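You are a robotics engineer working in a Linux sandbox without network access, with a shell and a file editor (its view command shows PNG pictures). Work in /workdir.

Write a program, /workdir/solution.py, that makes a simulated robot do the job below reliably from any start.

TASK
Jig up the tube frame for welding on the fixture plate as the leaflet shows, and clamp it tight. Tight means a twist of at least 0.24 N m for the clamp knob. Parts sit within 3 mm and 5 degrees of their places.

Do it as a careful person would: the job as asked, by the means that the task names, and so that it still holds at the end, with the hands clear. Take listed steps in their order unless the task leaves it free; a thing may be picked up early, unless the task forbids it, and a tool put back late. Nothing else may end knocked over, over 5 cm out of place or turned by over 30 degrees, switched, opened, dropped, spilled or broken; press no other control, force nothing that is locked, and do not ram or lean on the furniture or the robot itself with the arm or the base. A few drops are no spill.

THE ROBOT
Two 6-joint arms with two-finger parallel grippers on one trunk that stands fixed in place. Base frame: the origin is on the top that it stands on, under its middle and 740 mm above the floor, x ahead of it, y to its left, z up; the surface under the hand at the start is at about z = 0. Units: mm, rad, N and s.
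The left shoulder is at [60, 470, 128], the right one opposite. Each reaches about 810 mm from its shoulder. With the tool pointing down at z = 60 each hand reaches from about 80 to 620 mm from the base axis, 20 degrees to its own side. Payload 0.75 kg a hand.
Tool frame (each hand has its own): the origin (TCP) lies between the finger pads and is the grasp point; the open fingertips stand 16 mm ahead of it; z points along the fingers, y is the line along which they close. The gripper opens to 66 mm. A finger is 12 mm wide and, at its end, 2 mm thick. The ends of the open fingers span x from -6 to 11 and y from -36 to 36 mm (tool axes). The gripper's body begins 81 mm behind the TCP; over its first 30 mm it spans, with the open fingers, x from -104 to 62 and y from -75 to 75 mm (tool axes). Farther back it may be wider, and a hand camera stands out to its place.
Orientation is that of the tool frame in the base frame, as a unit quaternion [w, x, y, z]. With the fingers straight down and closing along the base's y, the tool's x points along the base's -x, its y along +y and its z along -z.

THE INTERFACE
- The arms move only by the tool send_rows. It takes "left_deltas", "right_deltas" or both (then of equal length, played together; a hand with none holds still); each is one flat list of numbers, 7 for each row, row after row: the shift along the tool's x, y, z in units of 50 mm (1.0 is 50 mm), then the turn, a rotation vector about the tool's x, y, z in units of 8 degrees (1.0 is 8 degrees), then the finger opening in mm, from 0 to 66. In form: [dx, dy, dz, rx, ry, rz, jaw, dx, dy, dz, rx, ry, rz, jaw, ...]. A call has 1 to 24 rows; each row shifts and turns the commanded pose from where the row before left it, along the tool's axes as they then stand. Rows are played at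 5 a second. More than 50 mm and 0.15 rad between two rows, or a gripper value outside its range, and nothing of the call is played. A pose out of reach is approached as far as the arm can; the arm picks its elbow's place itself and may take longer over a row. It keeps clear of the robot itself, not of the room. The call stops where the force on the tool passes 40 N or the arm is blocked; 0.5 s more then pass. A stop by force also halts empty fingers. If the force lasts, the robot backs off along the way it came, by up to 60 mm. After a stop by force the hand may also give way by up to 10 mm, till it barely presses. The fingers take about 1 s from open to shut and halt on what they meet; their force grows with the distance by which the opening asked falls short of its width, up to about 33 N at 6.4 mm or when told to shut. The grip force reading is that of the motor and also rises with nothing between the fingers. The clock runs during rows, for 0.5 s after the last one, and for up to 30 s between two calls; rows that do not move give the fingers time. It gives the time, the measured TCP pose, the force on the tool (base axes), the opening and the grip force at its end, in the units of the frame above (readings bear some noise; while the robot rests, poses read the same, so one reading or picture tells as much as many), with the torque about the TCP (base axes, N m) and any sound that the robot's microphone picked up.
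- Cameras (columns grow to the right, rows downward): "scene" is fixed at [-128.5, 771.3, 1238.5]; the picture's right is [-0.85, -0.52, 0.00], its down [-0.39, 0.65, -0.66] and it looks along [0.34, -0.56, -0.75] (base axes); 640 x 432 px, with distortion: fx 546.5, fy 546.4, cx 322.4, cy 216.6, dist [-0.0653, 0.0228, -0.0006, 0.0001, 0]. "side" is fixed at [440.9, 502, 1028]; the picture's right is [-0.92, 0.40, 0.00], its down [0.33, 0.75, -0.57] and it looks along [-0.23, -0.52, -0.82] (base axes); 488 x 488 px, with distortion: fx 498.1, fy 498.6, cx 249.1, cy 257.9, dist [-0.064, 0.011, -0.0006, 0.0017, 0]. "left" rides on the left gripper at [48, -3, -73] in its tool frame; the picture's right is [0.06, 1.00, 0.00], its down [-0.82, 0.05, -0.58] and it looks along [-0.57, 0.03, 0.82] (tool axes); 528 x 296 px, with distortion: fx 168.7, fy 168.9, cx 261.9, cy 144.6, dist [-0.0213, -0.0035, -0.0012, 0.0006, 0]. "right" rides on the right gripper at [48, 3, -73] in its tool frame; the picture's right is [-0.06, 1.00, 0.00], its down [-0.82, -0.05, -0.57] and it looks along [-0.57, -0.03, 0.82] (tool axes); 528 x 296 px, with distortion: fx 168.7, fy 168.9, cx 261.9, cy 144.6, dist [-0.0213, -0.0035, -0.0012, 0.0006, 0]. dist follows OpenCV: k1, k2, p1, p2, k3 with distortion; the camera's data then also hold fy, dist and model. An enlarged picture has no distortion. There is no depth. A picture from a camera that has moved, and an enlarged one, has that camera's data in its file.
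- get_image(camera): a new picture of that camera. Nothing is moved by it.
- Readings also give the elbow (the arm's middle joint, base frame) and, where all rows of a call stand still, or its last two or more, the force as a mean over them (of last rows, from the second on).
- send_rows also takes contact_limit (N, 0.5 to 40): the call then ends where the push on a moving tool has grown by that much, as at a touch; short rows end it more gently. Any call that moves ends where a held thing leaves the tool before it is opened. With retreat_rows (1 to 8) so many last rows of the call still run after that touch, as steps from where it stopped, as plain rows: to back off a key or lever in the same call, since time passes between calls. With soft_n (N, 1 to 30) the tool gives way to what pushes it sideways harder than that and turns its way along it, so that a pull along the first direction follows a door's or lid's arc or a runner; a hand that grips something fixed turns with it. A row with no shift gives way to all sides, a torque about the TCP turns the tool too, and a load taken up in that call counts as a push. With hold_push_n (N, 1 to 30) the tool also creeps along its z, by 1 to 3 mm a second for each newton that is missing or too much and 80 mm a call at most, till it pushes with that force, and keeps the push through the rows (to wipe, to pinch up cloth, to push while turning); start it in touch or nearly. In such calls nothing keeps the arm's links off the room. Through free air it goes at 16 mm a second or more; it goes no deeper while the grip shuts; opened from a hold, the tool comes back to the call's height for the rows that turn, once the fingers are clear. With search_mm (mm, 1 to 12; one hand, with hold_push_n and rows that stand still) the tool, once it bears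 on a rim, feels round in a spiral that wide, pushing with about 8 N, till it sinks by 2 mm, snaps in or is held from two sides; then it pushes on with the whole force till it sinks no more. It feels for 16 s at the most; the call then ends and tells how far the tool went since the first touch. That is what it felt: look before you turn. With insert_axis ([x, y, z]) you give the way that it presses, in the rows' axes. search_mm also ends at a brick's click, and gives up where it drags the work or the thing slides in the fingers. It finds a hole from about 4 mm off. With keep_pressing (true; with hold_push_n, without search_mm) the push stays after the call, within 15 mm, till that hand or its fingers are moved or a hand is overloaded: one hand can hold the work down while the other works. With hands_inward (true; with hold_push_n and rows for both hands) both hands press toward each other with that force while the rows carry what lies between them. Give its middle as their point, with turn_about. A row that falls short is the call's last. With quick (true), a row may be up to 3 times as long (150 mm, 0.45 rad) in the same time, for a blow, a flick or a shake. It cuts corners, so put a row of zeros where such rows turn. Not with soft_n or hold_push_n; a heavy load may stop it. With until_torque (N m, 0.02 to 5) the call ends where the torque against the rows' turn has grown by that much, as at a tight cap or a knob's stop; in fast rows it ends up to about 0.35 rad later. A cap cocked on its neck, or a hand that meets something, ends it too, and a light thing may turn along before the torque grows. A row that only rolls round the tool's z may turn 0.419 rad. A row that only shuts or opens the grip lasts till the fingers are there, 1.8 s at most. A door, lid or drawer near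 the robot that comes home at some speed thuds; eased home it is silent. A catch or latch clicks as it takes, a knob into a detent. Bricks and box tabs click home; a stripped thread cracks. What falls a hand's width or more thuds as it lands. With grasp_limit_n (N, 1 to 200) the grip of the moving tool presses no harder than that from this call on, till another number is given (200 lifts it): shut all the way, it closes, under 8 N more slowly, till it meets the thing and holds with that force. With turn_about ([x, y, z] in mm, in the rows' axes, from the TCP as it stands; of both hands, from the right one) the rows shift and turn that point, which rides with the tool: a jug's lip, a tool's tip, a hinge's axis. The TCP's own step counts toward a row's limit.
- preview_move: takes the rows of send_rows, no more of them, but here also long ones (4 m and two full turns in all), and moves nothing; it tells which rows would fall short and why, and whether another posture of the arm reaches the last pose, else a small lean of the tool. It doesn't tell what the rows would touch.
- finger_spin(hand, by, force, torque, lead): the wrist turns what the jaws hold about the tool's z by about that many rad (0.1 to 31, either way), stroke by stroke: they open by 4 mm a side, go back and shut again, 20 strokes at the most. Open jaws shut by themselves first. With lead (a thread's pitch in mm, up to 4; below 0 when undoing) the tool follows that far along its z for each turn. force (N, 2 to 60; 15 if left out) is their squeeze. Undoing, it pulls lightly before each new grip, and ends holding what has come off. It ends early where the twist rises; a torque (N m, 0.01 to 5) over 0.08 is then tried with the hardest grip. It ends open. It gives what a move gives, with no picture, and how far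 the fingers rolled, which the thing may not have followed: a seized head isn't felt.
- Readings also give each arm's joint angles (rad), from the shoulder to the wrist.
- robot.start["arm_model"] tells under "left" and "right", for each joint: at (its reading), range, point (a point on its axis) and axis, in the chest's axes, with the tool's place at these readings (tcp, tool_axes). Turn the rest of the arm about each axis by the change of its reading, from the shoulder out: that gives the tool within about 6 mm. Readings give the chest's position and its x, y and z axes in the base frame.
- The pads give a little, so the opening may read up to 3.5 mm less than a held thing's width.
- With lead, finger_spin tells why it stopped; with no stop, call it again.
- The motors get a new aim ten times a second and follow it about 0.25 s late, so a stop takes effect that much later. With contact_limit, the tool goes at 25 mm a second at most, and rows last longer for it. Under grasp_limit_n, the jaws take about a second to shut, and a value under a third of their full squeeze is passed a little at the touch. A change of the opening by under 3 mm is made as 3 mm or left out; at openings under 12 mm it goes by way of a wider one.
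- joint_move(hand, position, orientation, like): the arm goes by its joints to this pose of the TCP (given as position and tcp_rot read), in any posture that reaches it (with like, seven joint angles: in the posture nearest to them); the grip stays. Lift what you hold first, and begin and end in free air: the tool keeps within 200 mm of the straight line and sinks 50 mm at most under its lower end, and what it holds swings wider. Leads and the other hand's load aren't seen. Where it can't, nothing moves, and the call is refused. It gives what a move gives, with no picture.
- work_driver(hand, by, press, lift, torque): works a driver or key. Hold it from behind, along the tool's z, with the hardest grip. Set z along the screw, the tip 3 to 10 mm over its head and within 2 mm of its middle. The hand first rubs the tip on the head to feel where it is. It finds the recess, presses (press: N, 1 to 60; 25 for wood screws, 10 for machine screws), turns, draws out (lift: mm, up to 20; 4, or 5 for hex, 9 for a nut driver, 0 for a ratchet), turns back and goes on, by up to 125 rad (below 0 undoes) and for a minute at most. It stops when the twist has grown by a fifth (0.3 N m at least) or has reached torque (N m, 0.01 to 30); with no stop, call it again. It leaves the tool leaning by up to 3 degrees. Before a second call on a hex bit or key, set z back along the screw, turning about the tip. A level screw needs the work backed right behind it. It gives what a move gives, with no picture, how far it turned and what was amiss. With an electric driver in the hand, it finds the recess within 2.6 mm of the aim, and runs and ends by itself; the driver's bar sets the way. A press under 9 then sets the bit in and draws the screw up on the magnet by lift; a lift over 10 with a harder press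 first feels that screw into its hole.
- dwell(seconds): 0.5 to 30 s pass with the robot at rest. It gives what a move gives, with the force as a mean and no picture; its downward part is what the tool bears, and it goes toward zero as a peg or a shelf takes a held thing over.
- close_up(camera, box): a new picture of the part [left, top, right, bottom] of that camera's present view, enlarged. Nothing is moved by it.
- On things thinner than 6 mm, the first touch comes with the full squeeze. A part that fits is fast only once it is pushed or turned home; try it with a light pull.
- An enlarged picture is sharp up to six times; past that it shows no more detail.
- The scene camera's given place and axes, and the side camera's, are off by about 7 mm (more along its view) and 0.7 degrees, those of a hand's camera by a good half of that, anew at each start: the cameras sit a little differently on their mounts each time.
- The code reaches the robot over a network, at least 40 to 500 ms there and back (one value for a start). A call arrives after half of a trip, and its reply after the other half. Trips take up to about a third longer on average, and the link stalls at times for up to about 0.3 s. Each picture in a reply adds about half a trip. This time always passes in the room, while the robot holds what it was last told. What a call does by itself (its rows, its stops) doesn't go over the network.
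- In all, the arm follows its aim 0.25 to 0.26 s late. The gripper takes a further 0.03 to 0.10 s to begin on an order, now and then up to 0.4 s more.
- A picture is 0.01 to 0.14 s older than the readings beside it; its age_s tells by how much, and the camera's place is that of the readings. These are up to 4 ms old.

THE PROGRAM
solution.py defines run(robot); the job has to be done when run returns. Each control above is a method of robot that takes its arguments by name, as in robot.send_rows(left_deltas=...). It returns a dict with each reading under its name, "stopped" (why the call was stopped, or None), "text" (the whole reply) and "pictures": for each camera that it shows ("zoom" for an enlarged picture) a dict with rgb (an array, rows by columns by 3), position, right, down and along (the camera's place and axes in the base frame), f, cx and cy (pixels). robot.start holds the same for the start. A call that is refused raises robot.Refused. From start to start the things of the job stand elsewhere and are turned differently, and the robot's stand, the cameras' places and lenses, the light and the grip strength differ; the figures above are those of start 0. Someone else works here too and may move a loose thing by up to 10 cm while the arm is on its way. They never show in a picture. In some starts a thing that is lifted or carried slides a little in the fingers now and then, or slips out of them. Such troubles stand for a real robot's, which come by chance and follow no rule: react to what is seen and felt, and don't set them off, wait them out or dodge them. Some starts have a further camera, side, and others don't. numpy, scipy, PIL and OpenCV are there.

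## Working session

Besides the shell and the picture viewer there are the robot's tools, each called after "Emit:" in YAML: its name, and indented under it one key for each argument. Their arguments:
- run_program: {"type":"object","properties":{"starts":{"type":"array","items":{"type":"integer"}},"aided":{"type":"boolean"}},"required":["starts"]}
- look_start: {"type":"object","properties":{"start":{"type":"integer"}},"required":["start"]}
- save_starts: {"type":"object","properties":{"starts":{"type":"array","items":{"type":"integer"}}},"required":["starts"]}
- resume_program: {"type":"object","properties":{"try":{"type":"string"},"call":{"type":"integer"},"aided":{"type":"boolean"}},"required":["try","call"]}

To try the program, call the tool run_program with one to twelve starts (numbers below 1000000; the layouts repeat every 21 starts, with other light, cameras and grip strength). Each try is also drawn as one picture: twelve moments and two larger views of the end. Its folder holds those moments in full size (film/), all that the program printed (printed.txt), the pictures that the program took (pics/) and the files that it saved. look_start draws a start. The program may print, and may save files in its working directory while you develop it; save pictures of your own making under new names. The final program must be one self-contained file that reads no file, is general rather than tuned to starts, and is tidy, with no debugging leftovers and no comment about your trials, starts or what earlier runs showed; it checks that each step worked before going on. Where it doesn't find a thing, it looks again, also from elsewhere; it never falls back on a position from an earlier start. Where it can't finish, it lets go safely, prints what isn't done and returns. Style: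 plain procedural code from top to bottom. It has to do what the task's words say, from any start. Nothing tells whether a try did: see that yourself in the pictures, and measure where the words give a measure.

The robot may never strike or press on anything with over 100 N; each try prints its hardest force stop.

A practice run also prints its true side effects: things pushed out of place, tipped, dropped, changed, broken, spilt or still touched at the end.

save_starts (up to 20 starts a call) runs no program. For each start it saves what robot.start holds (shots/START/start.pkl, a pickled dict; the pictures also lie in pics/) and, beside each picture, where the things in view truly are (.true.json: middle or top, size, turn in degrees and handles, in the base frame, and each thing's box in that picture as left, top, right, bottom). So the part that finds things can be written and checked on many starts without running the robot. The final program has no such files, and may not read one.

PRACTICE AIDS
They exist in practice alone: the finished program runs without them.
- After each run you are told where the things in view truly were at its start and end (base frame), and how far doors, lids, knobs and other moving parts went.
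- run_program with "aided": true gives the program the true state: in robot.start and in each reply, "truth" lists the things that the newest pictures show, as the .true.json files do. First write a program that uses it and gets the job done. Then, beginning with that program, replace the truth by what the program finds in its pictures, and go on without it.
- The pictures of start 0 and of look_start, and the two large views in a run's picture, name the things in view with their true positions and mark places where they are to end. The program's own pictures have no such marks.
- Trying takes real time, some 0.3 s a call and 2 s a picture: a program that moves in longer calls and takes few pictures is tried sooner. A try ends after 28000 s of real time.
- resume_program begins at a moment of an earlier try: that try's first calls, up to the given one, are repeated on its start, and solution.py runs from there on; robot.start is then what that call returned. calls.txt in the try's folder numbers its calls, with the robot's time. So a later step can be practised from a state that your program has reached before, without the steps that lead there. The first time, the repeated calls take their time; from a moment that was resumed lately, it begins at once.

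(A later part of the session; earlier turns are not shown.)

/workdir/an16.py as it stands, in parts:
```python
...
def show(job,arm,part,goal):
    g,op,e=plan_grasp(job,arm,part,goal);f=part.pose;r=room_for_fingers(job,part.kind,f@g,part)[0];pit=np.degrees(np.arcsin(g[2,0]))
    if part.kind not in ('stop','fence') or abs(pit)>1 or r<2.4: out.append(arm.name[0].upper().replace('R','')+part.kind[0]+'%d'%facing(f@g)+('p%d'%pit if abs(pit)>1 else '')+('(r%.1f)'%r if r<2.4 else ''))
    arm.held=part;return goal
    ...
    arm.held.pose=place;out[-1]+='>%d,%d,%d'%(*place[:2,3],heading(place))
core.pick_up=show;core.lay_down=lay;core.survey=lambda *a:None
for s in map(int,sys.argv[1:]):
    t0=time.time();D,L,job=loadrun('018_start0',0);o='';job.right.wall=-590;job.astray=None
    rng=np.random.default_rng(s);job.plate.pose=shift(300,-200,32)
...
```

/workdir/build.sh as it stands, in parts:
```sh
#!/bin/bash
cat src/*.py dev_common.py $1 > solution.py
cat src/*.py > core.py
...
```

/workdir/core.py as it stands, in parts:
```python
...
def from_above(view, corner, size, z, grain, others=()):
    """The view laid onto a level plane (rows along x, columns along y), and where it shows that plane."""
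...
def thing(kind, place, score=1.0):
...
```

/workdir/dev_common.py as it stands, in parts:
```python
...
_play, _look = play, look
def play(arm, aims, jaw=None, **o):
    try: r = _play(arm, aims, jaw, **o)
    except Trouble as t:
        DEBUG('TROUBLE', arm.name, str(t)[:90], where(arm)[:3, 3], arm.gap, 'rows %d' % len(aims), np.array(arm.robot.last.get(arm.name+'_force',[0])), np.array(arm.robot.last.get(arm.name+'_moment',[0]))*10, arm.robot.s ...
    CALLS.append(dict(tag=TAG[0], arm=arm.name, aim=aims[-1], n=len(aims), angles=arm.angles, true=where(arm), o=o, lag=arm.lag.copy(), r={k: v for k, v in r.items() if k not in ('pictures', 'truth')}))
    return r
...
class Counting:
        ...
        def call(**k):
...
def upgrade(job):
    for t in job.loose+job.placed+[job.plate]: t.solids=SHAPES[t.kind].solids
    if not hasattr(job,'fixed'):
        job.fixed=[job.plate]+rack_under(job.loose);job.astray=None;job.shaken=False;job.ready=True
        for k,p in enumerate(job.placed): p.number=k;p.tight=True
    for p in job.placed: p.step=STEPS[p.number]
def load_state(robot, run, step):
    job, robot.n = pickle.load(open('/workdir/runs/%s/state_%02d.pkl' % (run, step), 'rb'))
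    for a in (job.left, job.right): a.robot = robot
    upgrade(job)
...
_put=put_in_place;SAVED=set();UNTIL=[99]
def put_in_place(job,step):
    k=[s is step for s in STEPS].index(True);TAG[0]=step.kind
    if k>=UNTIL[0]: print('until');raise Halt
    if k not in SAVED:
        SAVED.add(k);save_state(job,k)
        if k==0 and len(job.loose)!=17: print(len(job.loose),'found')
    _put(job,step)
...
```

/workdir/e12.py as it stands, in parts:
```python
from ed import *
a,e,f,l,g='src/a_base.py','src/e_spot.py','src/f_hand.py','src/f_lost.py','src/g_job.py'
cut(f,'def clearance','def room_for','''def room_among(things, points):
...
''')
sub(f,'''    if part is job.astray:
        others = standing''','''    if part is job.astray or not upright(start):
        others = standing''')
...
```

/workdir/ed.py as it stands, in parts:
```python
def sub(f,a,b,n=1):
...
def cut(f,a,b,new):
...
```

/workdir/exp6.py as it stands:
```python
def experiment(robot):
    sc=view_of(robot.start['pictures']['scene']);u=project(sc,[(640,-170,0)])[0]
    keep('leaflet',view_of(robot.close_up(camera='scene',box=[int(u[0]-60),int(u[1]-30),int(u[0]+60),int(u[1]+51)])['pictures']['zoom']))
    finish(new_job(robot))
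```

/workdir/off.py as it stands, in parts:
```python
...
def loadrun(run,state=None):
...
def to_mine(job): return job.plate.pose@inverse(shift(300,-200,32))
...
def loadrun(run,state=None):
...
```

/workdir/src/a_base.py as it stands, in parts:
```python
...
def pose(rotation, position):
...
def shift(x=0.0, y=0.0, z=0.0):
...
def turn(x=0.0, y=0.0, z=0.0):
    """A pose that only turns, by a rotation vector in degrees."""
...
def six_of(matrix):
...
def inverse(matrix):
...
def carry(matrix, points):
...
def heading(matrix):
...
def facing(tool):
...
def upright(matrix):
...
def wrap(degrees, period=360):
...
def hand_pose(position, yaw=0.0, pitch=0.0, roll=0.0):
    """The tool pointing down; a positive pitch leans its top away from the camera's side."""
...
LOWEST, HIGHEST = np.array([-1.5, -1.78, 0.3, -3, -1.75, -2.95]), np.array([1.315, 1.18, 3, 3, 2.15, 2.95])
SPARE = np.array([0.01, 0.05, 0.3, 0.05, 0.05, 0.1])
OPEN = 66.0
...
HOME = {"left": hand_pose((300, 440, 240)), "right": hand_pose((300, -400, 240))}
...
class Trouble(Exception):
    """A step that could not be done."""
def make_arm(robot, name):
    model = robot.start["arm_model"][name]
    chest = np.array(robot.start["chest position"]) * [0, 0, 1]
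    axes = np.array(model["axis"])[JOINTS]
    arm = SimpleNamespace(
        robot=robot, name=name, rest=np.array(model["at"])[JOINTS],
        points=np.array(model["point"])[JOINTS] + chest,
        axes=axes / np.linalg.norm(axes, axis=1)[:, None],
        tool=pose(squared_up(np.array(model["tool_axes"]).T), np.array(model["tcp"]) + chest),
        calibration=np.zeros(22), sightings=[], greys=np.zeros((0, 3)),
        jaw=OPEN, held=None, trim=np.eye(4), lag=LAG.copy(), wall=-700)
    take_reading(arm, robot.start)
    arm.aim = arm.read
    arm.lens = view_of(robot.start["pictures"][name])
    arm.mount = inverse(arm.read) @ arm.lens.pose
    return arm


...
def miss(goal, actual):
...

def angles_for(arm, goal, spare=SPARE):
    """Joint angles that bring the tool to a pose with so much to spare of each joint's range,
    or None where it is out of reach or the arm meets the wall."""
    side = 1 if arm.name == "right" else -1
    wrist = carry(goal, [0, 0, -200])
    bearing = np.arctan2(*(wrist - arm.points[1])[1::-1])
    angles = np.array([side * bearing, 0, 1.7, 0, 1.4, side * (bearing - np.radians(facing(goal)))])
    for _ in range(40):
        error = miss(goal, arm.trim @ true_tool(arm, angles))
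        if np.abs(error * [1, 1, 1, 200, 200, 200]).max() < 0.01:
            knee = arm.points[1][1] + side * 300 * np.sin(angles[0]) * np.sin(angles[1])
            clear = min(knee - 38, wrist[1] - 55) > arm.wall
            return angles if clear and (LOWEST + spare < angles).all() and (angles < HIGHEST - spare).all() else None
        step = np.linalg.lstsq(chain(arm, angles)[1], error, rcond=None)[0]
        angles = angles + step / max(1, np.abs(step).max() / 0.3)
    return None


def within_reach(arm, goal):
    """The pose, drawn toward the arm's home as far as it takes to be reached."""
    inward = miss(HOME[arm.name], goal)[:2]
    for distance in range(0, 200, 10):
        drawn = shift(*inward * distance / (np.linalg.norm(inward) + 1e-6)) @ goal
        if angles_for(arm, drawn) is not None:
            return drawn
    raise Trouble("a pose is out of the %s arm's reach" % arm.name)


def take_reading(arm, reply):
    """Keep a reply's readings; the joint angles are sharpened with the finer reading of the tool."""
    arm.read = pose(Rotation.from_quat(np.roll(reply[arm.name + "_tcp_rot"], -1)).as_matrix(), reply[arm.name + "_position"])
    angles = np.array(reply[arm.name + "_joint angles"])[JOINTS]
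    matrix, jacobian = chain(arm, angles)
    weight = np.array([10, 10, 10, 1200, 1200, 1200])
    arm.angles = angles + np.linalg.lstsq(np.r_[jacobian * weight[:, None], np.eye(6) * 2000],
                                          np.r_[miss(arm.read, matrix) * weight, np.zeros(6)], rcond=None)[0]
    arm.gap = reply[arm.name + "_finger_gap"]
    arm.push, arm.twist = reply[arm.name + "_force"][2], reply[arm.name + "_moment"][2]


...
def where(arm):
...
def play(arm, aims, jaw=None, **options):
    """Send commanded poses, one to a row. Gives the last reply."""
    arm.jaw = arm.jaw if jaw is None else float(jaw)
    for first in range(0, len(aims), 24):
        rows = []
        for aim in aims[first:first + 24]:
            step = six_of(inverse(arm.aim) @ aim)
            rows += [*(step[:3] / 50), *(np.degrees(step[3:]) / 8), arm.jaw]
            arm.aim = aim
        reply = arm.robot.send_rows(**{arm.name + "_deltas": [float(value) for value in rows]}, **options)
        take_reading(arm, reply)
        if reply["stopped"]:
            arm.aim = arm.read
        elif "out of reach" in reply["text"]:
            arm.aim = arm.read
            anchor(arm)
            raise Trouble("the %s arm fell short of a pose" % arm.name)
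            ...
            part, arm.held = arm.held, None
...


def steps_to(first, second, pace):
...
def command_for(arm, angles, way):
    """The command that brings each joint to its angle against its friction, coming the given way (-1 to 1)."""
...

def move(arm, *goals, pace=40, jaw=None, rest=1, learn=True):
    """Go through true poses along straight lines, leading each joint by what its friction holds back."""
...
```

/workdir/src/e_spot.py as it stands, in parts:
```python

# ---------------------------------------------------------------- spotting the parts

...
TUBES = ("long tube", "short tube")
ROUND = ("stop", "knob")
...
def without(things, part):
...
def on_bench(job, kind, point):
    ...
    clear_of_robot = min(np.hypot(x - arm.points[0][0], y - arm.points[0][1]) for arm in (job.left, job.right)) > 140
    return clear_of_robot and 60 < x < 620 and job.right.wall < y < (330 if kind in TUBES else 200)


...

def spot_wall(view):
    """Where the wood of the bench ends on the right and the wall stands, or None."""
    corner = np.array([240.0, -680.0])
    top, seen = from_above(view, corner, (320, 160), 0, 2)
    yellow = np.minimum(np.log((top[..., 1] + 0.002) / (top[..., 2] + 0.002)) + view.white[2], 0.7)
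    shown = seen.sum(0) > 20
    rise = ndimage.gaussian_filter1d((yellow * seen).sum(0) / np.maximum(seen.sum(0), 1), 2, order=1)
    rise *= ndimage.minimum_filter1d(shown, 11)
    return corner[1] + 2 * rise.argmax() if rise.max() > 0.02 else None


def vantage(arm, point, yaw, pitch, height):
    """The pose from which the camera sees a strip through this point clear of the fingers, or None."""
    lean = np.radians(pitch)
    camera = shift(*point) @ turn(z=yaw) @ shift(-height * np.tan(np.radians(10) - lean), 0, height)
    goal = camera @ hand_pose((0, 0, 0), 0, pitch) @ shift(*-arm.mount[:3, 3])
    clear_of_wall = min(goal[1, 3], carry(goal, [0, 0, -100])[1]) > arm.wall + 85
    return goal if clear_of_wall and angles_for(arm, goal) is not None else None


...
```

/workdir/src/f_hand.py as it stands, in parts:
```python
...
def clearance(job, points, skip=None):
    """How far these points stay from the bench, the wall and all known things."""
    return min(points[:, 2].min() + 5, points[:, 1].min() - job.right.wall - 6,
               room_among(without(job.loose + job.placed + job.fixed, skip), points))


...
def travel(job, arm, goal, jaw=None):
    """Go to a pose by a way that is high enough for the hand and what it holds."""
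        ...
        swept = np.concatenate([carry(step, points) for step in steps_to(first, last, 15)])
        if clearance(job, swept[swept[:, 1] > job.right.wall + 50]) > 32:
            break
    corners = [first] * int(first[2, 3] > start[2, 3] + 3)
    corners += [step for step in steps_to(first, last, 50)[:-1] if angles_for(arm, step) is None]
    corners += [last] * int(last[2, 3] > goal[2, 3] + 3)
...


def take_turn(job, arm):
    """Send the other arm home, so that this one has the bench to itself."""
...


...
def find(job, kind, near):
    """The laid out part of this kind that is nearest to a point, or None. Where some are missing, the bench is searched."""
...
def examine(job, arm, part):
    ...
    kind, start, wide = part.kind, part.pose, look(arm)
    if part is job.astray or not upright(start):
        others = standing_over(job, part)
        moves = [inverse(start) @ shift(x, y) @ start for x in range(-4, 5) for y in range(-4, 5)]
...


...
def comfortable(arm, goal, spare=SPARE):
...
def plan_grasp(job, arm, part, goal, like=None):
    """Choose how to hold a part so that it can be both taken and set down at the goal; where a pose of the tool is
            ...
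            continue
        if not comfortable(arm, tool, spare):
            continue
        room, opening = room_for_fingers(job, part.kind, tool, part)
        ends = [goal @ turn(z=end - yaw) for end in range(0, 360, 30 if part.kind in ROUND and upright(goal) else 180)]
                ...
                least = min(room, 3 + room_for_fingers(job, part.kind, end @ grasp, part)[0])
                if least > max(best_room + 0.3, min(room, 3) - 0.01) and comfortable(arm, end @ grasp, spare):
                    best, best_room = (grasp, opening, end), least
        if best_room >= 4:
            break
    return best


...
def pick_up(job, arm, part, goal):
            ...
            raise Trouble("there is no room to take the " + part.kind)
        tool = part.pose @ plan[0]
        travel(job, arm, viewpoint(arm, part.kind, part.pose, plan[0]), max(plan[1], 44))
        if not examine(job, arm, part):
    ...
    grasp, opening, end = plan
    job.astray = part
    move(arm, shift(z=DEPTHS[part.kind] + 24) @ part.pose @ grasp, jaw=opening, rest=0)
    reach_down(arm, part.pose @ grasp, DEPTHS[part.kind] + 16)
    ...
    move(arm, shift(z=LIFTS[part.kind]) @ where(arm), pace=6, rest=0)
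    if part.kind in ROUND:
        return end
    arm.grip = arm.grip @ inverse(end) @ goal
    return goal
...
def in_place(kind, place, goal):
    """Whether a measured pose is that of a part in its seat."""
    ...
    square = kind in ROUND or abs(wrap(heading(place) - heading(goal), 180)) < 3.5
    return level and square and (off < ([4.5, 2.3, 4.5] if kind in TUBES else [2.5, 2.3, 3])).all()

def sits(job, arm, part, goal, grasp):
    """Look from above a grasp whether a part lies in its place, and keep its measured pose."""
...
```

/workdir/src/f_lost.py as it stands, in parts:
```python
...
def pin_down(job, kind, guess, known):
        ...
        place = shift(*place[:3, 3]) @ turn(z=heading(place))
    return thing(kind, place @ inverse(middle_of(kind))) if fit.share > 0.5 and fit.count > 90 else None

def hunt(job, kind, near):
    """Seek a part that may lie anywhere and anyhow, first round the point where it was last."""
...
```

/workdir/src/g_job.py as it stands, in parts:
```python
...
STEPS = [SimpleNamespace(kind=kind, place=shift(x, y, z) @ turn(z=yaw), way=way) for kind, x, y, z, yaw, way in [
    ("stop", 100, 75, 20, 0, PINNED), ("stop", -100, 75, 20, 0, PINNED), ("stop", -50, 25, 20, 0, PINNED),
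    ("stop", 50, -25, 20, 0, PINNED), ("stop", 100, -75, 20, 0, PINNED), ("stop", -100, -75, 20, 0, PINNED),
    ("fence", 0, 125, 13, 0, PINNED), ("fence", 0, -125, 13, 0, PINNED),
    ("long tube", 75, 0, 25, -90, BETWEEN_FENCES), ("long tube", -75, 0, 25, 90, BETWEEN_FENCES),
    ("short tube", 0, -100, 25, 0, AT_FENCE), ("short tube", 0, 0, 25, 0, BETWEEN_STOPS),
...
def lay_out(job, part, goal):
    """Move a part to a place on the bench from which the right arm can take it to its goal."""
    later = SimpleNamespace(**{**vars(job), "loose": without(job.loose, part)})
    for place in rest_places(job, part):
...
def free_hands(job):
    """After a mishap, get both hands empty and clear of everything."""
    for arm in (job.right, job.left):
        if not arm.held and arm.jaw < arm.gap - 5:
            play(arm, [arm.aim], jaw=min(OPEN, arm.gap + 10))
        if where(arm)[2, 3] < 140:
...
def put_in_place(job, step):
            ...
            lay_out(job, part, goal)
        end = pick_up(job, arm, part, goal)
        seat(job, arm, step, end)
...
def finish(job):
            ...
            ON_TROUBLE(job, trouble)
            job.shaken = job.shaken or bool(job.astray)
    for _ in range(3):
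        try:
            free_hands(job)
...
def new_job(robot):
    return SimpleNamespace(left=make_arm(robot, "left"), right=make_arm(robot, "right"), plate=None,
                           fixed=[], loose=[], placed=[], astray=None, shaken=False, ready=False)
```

View /workdir/v/a.png

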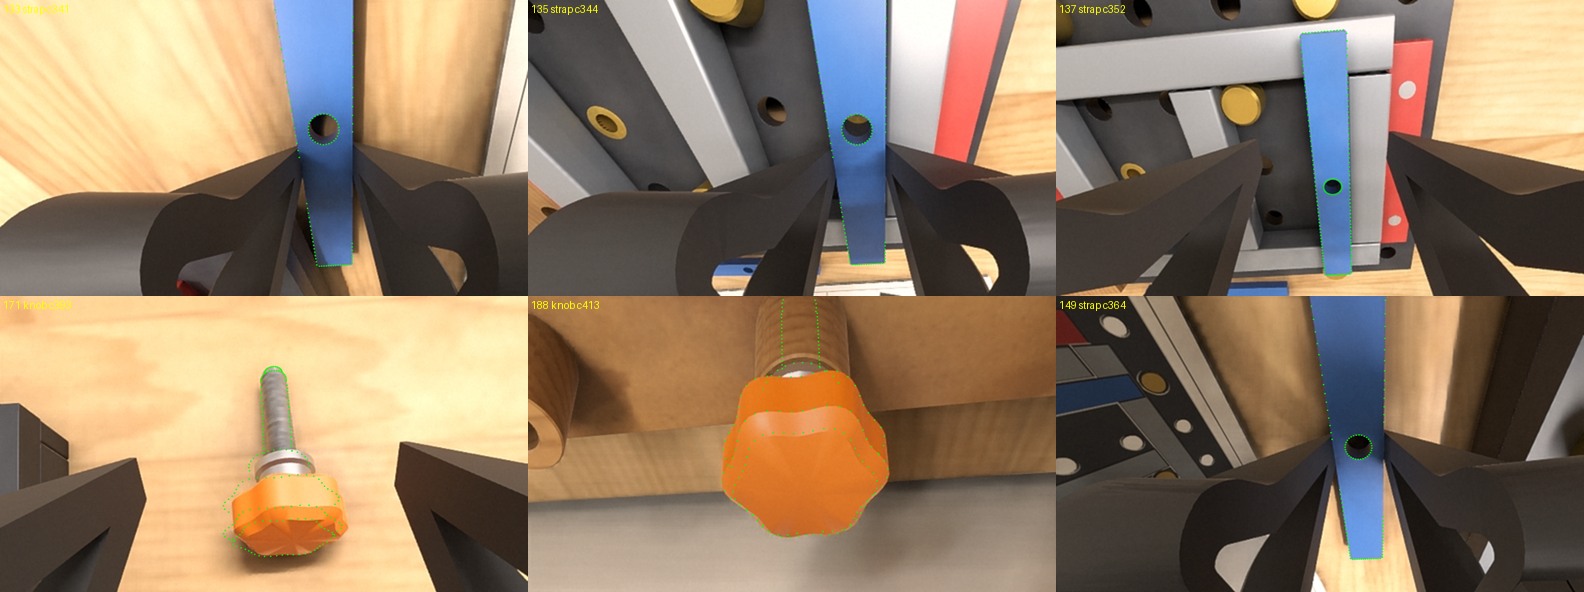

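```bash
cd /workdir
cat > e13.py <<'E'
from ed import *
a,e,f,l,g='src/a_base.py','src/e_spot.py','src/f_hand.py','src/f_lost.py','src/g_job.py'
sub(a,'SPARE = np.array([0.01, 0.05, 0.3, 0.05, 0.05, 0.1])','''# What a plan leaves unused of each joint's range (rad), and of the room between the arm and the wall (mm).
SPARE = np.array([0.01, 0.05, 0.3, 0.05, 0.05, 0.1, 8])''')
sub(a,'wall=-700)','wall=shift(y=-700))')
cut(a,'            knee = arm.points','        step = np.linalg','''            knee = arm.points[1] + carry(turn(z=side * np.degrees(angles[0])), [300 * np.sin(angles[1]), 0, 0])
            left_over = np.r_[np.minimum(angles - LOWEST, HIGHEST - angles), min(from_wall(arm, [knee, wrist]) - [48, 50])]
            return angles if (left_over > spare).all() else None
''')
sub(a,'def angles_for(','''def from_wall(arm, points):
    return carry(inverse(arm.wall), points)[..., 1]


def angles_for(''')
cut(a,'def within_reach','def take_reading','''def within_reach(arm, goal):
    """The pose, drawn away from the shoulder or toward the arm's home as far as it takes to be reached."""
    ways = [goal[:2, 3] - arm.points[1][:2], miss(HOME[arm.name], goal)[:2]]
    for distance, way in itertools.product(range(0, 200, 10), ways):
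        drawn = shift(*way * distance / (np.linalg.norm(way) + 1e-6)) @ goal
        if angles_for(arm, drawn) is not None:
            return drawn
    raise Trouble("a pose is out of the %s arm's reach" % arm.name)


''')
cut(a,'def play(','        reply = arm.robot.send_rows','''def rows_for(arm, aims):
    """The rows that lead from the present command through these commanded poses, as an argument of a call."""
    steps = [six_of(inverse(before) @ aim) for before, aim in zip([arm.aim] + aims, aims)]
    return {arm.name + "_deltas": [float(value) for step in steps for value in (*step[:3] / 50, *np.degrees(step[3:]) / 8, arm.jaw)]}


def play(arm, aims, jaw=None, **options):
    """Send commanded poses, one to a row. Gives the last reply."""
    arm.jaw = arm.jaw if jaw is None else float(jaw)
    for first in range(0, len(aims), 24):
        batch = aims[first:first + 24]
''')
sub(a,'''arm.robot.send_rows(**{arm.name + "_deltas": [float(value) for value in rows]}, **options)
''','''arm.robot.send_rows(**rows_for(arm, batch), **options)
        arm.aim = batch[-1]
''')
sub(a,'def move(arm','''def clear_of_body(arm, goal):
    """Whether the robot finds that the hand, with a little to spare, keeps off its own trunk and shoulder in this pose."""
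    inward = min((post - goal[:2, 3] for post in (arm.points[0][:2], np.zeros(2))), key=np.linalg.norm)
    if np.linalg.norm(inward) > 230:
        return True
    aim = shift(*inward * 7 / np.linalg.norm(inward)) @ command_for(arm, angles_for(arm, goal, 0), 0)
    aims = [hand_pose(HOME[arm.name][:3, 3], yaw) for yaw in (facing(arm.aim) / 2, facing(aim) / 2)] + [shift(z=60) @ aim, aim]
    return "no clear posture" not in arm.robot.preview_move(**rows_for(arm, aims))["text"]


def move(arm''')
sub(e,'and job.right.wall < y < (330','and from_wall(job.right, point) > 0 and y < (330')
cut(e,'def spot_wall','def vantage','''def spot_wall(view):
    """The line on the right where the wood of the bench ends and the wall stands, as a pose whose x runs along it; or None."""
    corner = np.array([240.0, -680.0])
    top, seen = from_above(view, corner, (320, 160), 0, 2)
    yellow = np.minimum(np.log((top[..., 1] + 0.002) / (top[..., 2] + 0.002)) + view.white[2], 0.7)
    rise = ndimage.gaussian_filter(yellow, (4, 1.5), order=(0, 1)) * ndimage.minimum_filter(seen, (17, 11))
    rows = np.flatnonzero(rise.max(1) > 0.03)
    if len(rows) < 20:
        return None
    x, y = (corner + 2 * np.c_[rows, rise[rows].argmax(1)]).T
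    slope, offset = least_squares(lambda line: line[0] * (x - 400) + line[1] - y, [0, np.median(y)], loss="cauchy").x
    return shift(400, offset) @ turn(z=np.clip(np.degrees(slope), -2.5, 2.5))


''')
sub(e,'min(goal[1, 3], carry(goal, [0, 0, -100])[1]) > arm.wall + 85','from_wall(arm, carry(goal, [(0, 0, 0), (0, 0, -100)])).min() > 85')
sub(f,'points[:, 1].min() - job.right.wall - 6,','from_wall(job.right, points).min() - 6,')
sub(f,'swept[swept[:, 1] > job.right.wall + 50]','swept[from_wall(job.right, swept) > 50]')
sub(f,'steps_to(first, last, 50)[:-1] if','steps_to(first, last, 25)[:-1] if')
sub(f,'''        if not comfortable(arm, tool, spare):
            continue
''','''        if not comfortable(arm, tool, spare) or any(np.abs((tool - failed)[:3] * [60, 60, 60, 1]).max() < 9 for failed in job.failed):
            continue
''')
sub(f,'''                if least > max(best_room + 0.3, min(room, 3) - 0.01) and comfortable(arm, end @ grasp, spare):
                    best,''','''                if least > max(best_room + 0.3, min(room, 3) - 0.01) and comfortable(arm, end @ grasp, spare):
                    if not (clear_of_body(arm, tool) and clear_of_body(arm, end @ grasp)):
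                        break
                    best,''')
sub(f,'''        tool = part.pose @ plan[0]
''','''        job.trying = tool = part.pose @ plan[0]
''')
sub(f,'''    job.astray = part
''','''    job.astray, job.trying = part, part.pose @ grasp
''')
sub(f,'''    if part.kind in ROUND:
        return end
''','''    job.trying, job.failed = None, []
    if part.kind in ROUND:
        return end
''')
sub(f,'''    return level and square and (off < ([4.5, 2.3, 4.5] if kind in TUBES else [2.5, 2.3, 3])).all()''','''    return level and square and (off < ([4.5, 2.3, 4.5] if kind in TUBES else 3)).all()''')
sub(l,'if fit.share > 0.5 and fit.count > 90 else None','if fit.share > (0.5 if kind in TUBES else 0.38) and fit.count > 90 else None')
sub(g,'''    later = SimpleNamespace(''','''    go_home(job)
    later = SimpleNamespace(''')
cut(f,'def take_turn','# ------','''def go_home(job, *arms):
    for arm in arms or (job.right, job.left):
        if np.linalg.norm(miss(HOME[arm.name], where(arm))[:3]) > 30:
            travel(job, arm, HOME[arm.name])


def take_turn(job, arm):
    """Send the other arm home, so that this one has the bench to itself."""
    go_home(job, job.left if arm is job.right else job.right)


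''')
cut(g,'def put_in_place','        end = pick_up','''def locate(job, kind, goal):
    """The part to use next: one that has gone astray or lies on its side comes before any other."""
    job.astray = job.astray or next((part for part in job.loose if part.kind == kind and not upright(part.pose)), None)
    near = (job.astray.pose if job.astray else goal)[:3, 3]
    return not job.astray and find(job, kind, near) or hunt(job, kind, near)


def ready_to_take(job, part, goal):
    """Whether the right arm can take a part straight to its goal. A tube is gripped true only when it lies on the bench."""
    take_turn(job, job.right)
    return (part.kind not in TUBES or upright(part.pose) and part.pose[2, 3] < 31) and plan_grasp(job, job.right, part, goal)


def put_in_place(job, step):
    """Fetch a part, seat it and see that it sits."""
    arm, kind, goal = job.right, step.kind, job.plate.pose @ step.place
    part = locate(job, kind, goal)
    if in_place(kind, part.pose, goal):
        job.loose = without(job.loose, part)
    else:
        for _ in range(3):
            if ready_to_take(job, part, goal):
                break
            lay_out(job, part, goal)
            part = part if upright(part.pose) else locate(job, kind, goal)
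''')
sub(g,'''            job.shaken = job.shaken or bool(job.astray)
''','''            job.shaken = job.shaken or bool(job.astray)
            job.failed, job.trying = [] if job.trying is None else job.failed + [job.trying], None
''')
sub(g,'''            for arm in (job.right, job.left):
                travel(job, arm, HOME[arm.name], OPEN)
''','''            go_home(job)
''')
sub(g,'shaken=False, ready=False)','trying=None, failed=[], shaken=False, ready=False)')
sub(f,'''    if part is job.astray or not upright(start):
''','''    if part is job.astray:
''')
d='dev_common.py'
sub(d,'''    for p in job.placed: p.step=STEPS[p.number]
''','''    for p in job.placed: p.step=STEPS[p.number]
    if not hasattr(job,'failed'):
        job.failed=[];job.trying=None;job.left.wall=shift(y=-700);job.right.wall=shift(400,job.right.wall)@turn(z=heading(job.plate.pose))
''')
sub('an16.py','job.right.wall=-590;job.astray=None','job.right.wall=shift(y=-593);job.left.wall=shift(y=-700);job.astray=None;job.failed=[]')
sub('an16.py','core.survey=lambda *a:None','core.survey=core.go_home=lambda *a:None;core.clear_of_body=lambda a,g:g[0,3]>216 or g[1,3]>-450 or abs(facing(g))>100 and g[0,3]>206')
sub('an16.py','''    out=[];''','''    K=[p for p in job.loose if p.kind=='knob'];F=[p for p in job.loose if p.kind=='fence'][0]
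    if len(K)==1:
        R=shift(*F.pose[:3,3])@turn(z=wrap(heading(F.pose),180));job.loose.append(thing('knob',shift(*R[:2,0]*(72 if carry(inverse(R),K[0].pose[:3,3])[0]<0 else -72))@K[0].pose))
    out=[];''')
sub('an16.py',"part.kind not in ('stop','fence')","part.kind=='knob'")
E
python3 e13.py && ./build.sh exp6.py && cat > an29.py <<'E'
from off import *
import glob
for r in sorted(glob.glob('runs/02[2-6]_start*')):
    if not glob.glob(r+'/state_00.pkl'): continue
    D,L,job=loadrun(r[5:],0)
    v=[v for v in L[:20] if getattr(v,'arm','')=='right' and np.linalg.norm(v.tool[:3,3]-(430,-450,210))<15][0]
    W=inverse(to_mine(job))@spot_wall(v);print('%.1f %.1f'%(W[1,3],heading(W)),end=' | ')
E
python3 an29.py; python3 an16.py 0 1 2 3 4 5 6 7 8 9 > v/o1.txt 2>&1 & python3 an16.py 10 11 12 13 14 15 16 17 18 19 > v/o2.txt 2>&1; wait; echo; cat v/o1.txt v/o2.txt | sed 's/>250,0,0//g'
```

```text
-596.0 -0.2 | -594.2 -0.5 | -594.8 0.6 | -595.2 -0.2 | -594.1 0.1 | -595.1 0.0 | -595.5 -0.1 | -593.8 -0.2 | -595.0 -0.0 | -596.3 -0.1 | -595.2 0.1 | -594.1 -0.1 | -594.9 0.3 | -594.9 -0.2 | -594.4 -0.5 | -594.8 0.5 | 
0 s90p12 s90p12 s-79p20 k-90p-35 k-90p-35 8s
1 Ls2p10 s-83p20 k-90p-35 k-90p-35 7s
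2 l-1p20 s-83p20 k-90p-35 k-90p-35 8s
Traceback (most recent call last):
  File "/workdir/an16.py", line 28, in <module>
    if plan_grasp(job,arm,part,goal) is None: lay_out(job,part,goal)
                                              ~~~~~~~^^^^^^^^^^^^^^^
  File "/workdir/core.py", line 1600, in lay_out
    return lay_down(job, arm, pick_up(job, arm, part, place))
  File "/workdir/an16.py", line 9, in lay
    arm.held.pose=place;out[-1]+='>%d,%d,%d'%(*place[:2,3],heading(place))
                        ~~~^^^^
IndexError: list index out of range
10 s89p12 Ls4p10 s-84p20 k-90p-35 k-120p-35 8s
Traceback (most recent call last):
  File "/workdir/an16.py", line 28, in <module>
    if plan_grasp(job,arm,part,goal) is None: lay_out(job,part,goal)
                                              ~~~~~~~^^^^^^^^^^^^^^^
  File "/workdir/core.py", line 1600, in lay_out
    return lay_down(job, arm, pick_up(job, arm, part, place))
  File "/workdir/an16.py", line 9, in lay
    arm.held.pose=place;out[-1]+='>%d,%d,%d'%(*place[:2,3],heading(place))
                        ~~~^^^^
IndexError: list index out of range
```

```bash
cd /workdir && ls && wc -l src/*.py
```

```text
an1.py
an10.py
an11.py
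an12.py
an13.py
an14.py
an15.py
an16.py
an2.py
an20.py
an21.py
an21b.py
an22.py
an23.py
an24.py
an25.py
an26.py
an27.py
an28.py
an29.py
an3.py
an30.py
an31.py
an32.py
an33.py
an4.py
an5.py
an6.py
an7.py
an8.py
an9.py
build.sh
cache007.py
cnt.py
core.py
dev_common.py
e1.py
e10.py
e11.py
e12.py
e13.py
e2.py
e3.py
e4.py
e5.py
e6.py
e7.py
e8.py
e9.py
ed.py
exp10.py
exp11.py
exp12.py
exp2.py
exp3.py
exp4.py
exp5.py
exp6.py
exp7.py
exp8.py
exp9.py
exp_head.py
lib0.py
off.py
pics
resume.txt
runs
shots
show.py
solution.py
src
src_020
src_025
start0
stitch.py
tile.py
v
vis0.py
  290 src/a_base.py
  235 src/b_vision.py
   52 src/c_parts.py
  126 src/d_calib.py
  165 src/e_spot.py
  512 src/f_hand.py
  149 src/f_lost.py
  215 src/g_job.py
 1744 total
```

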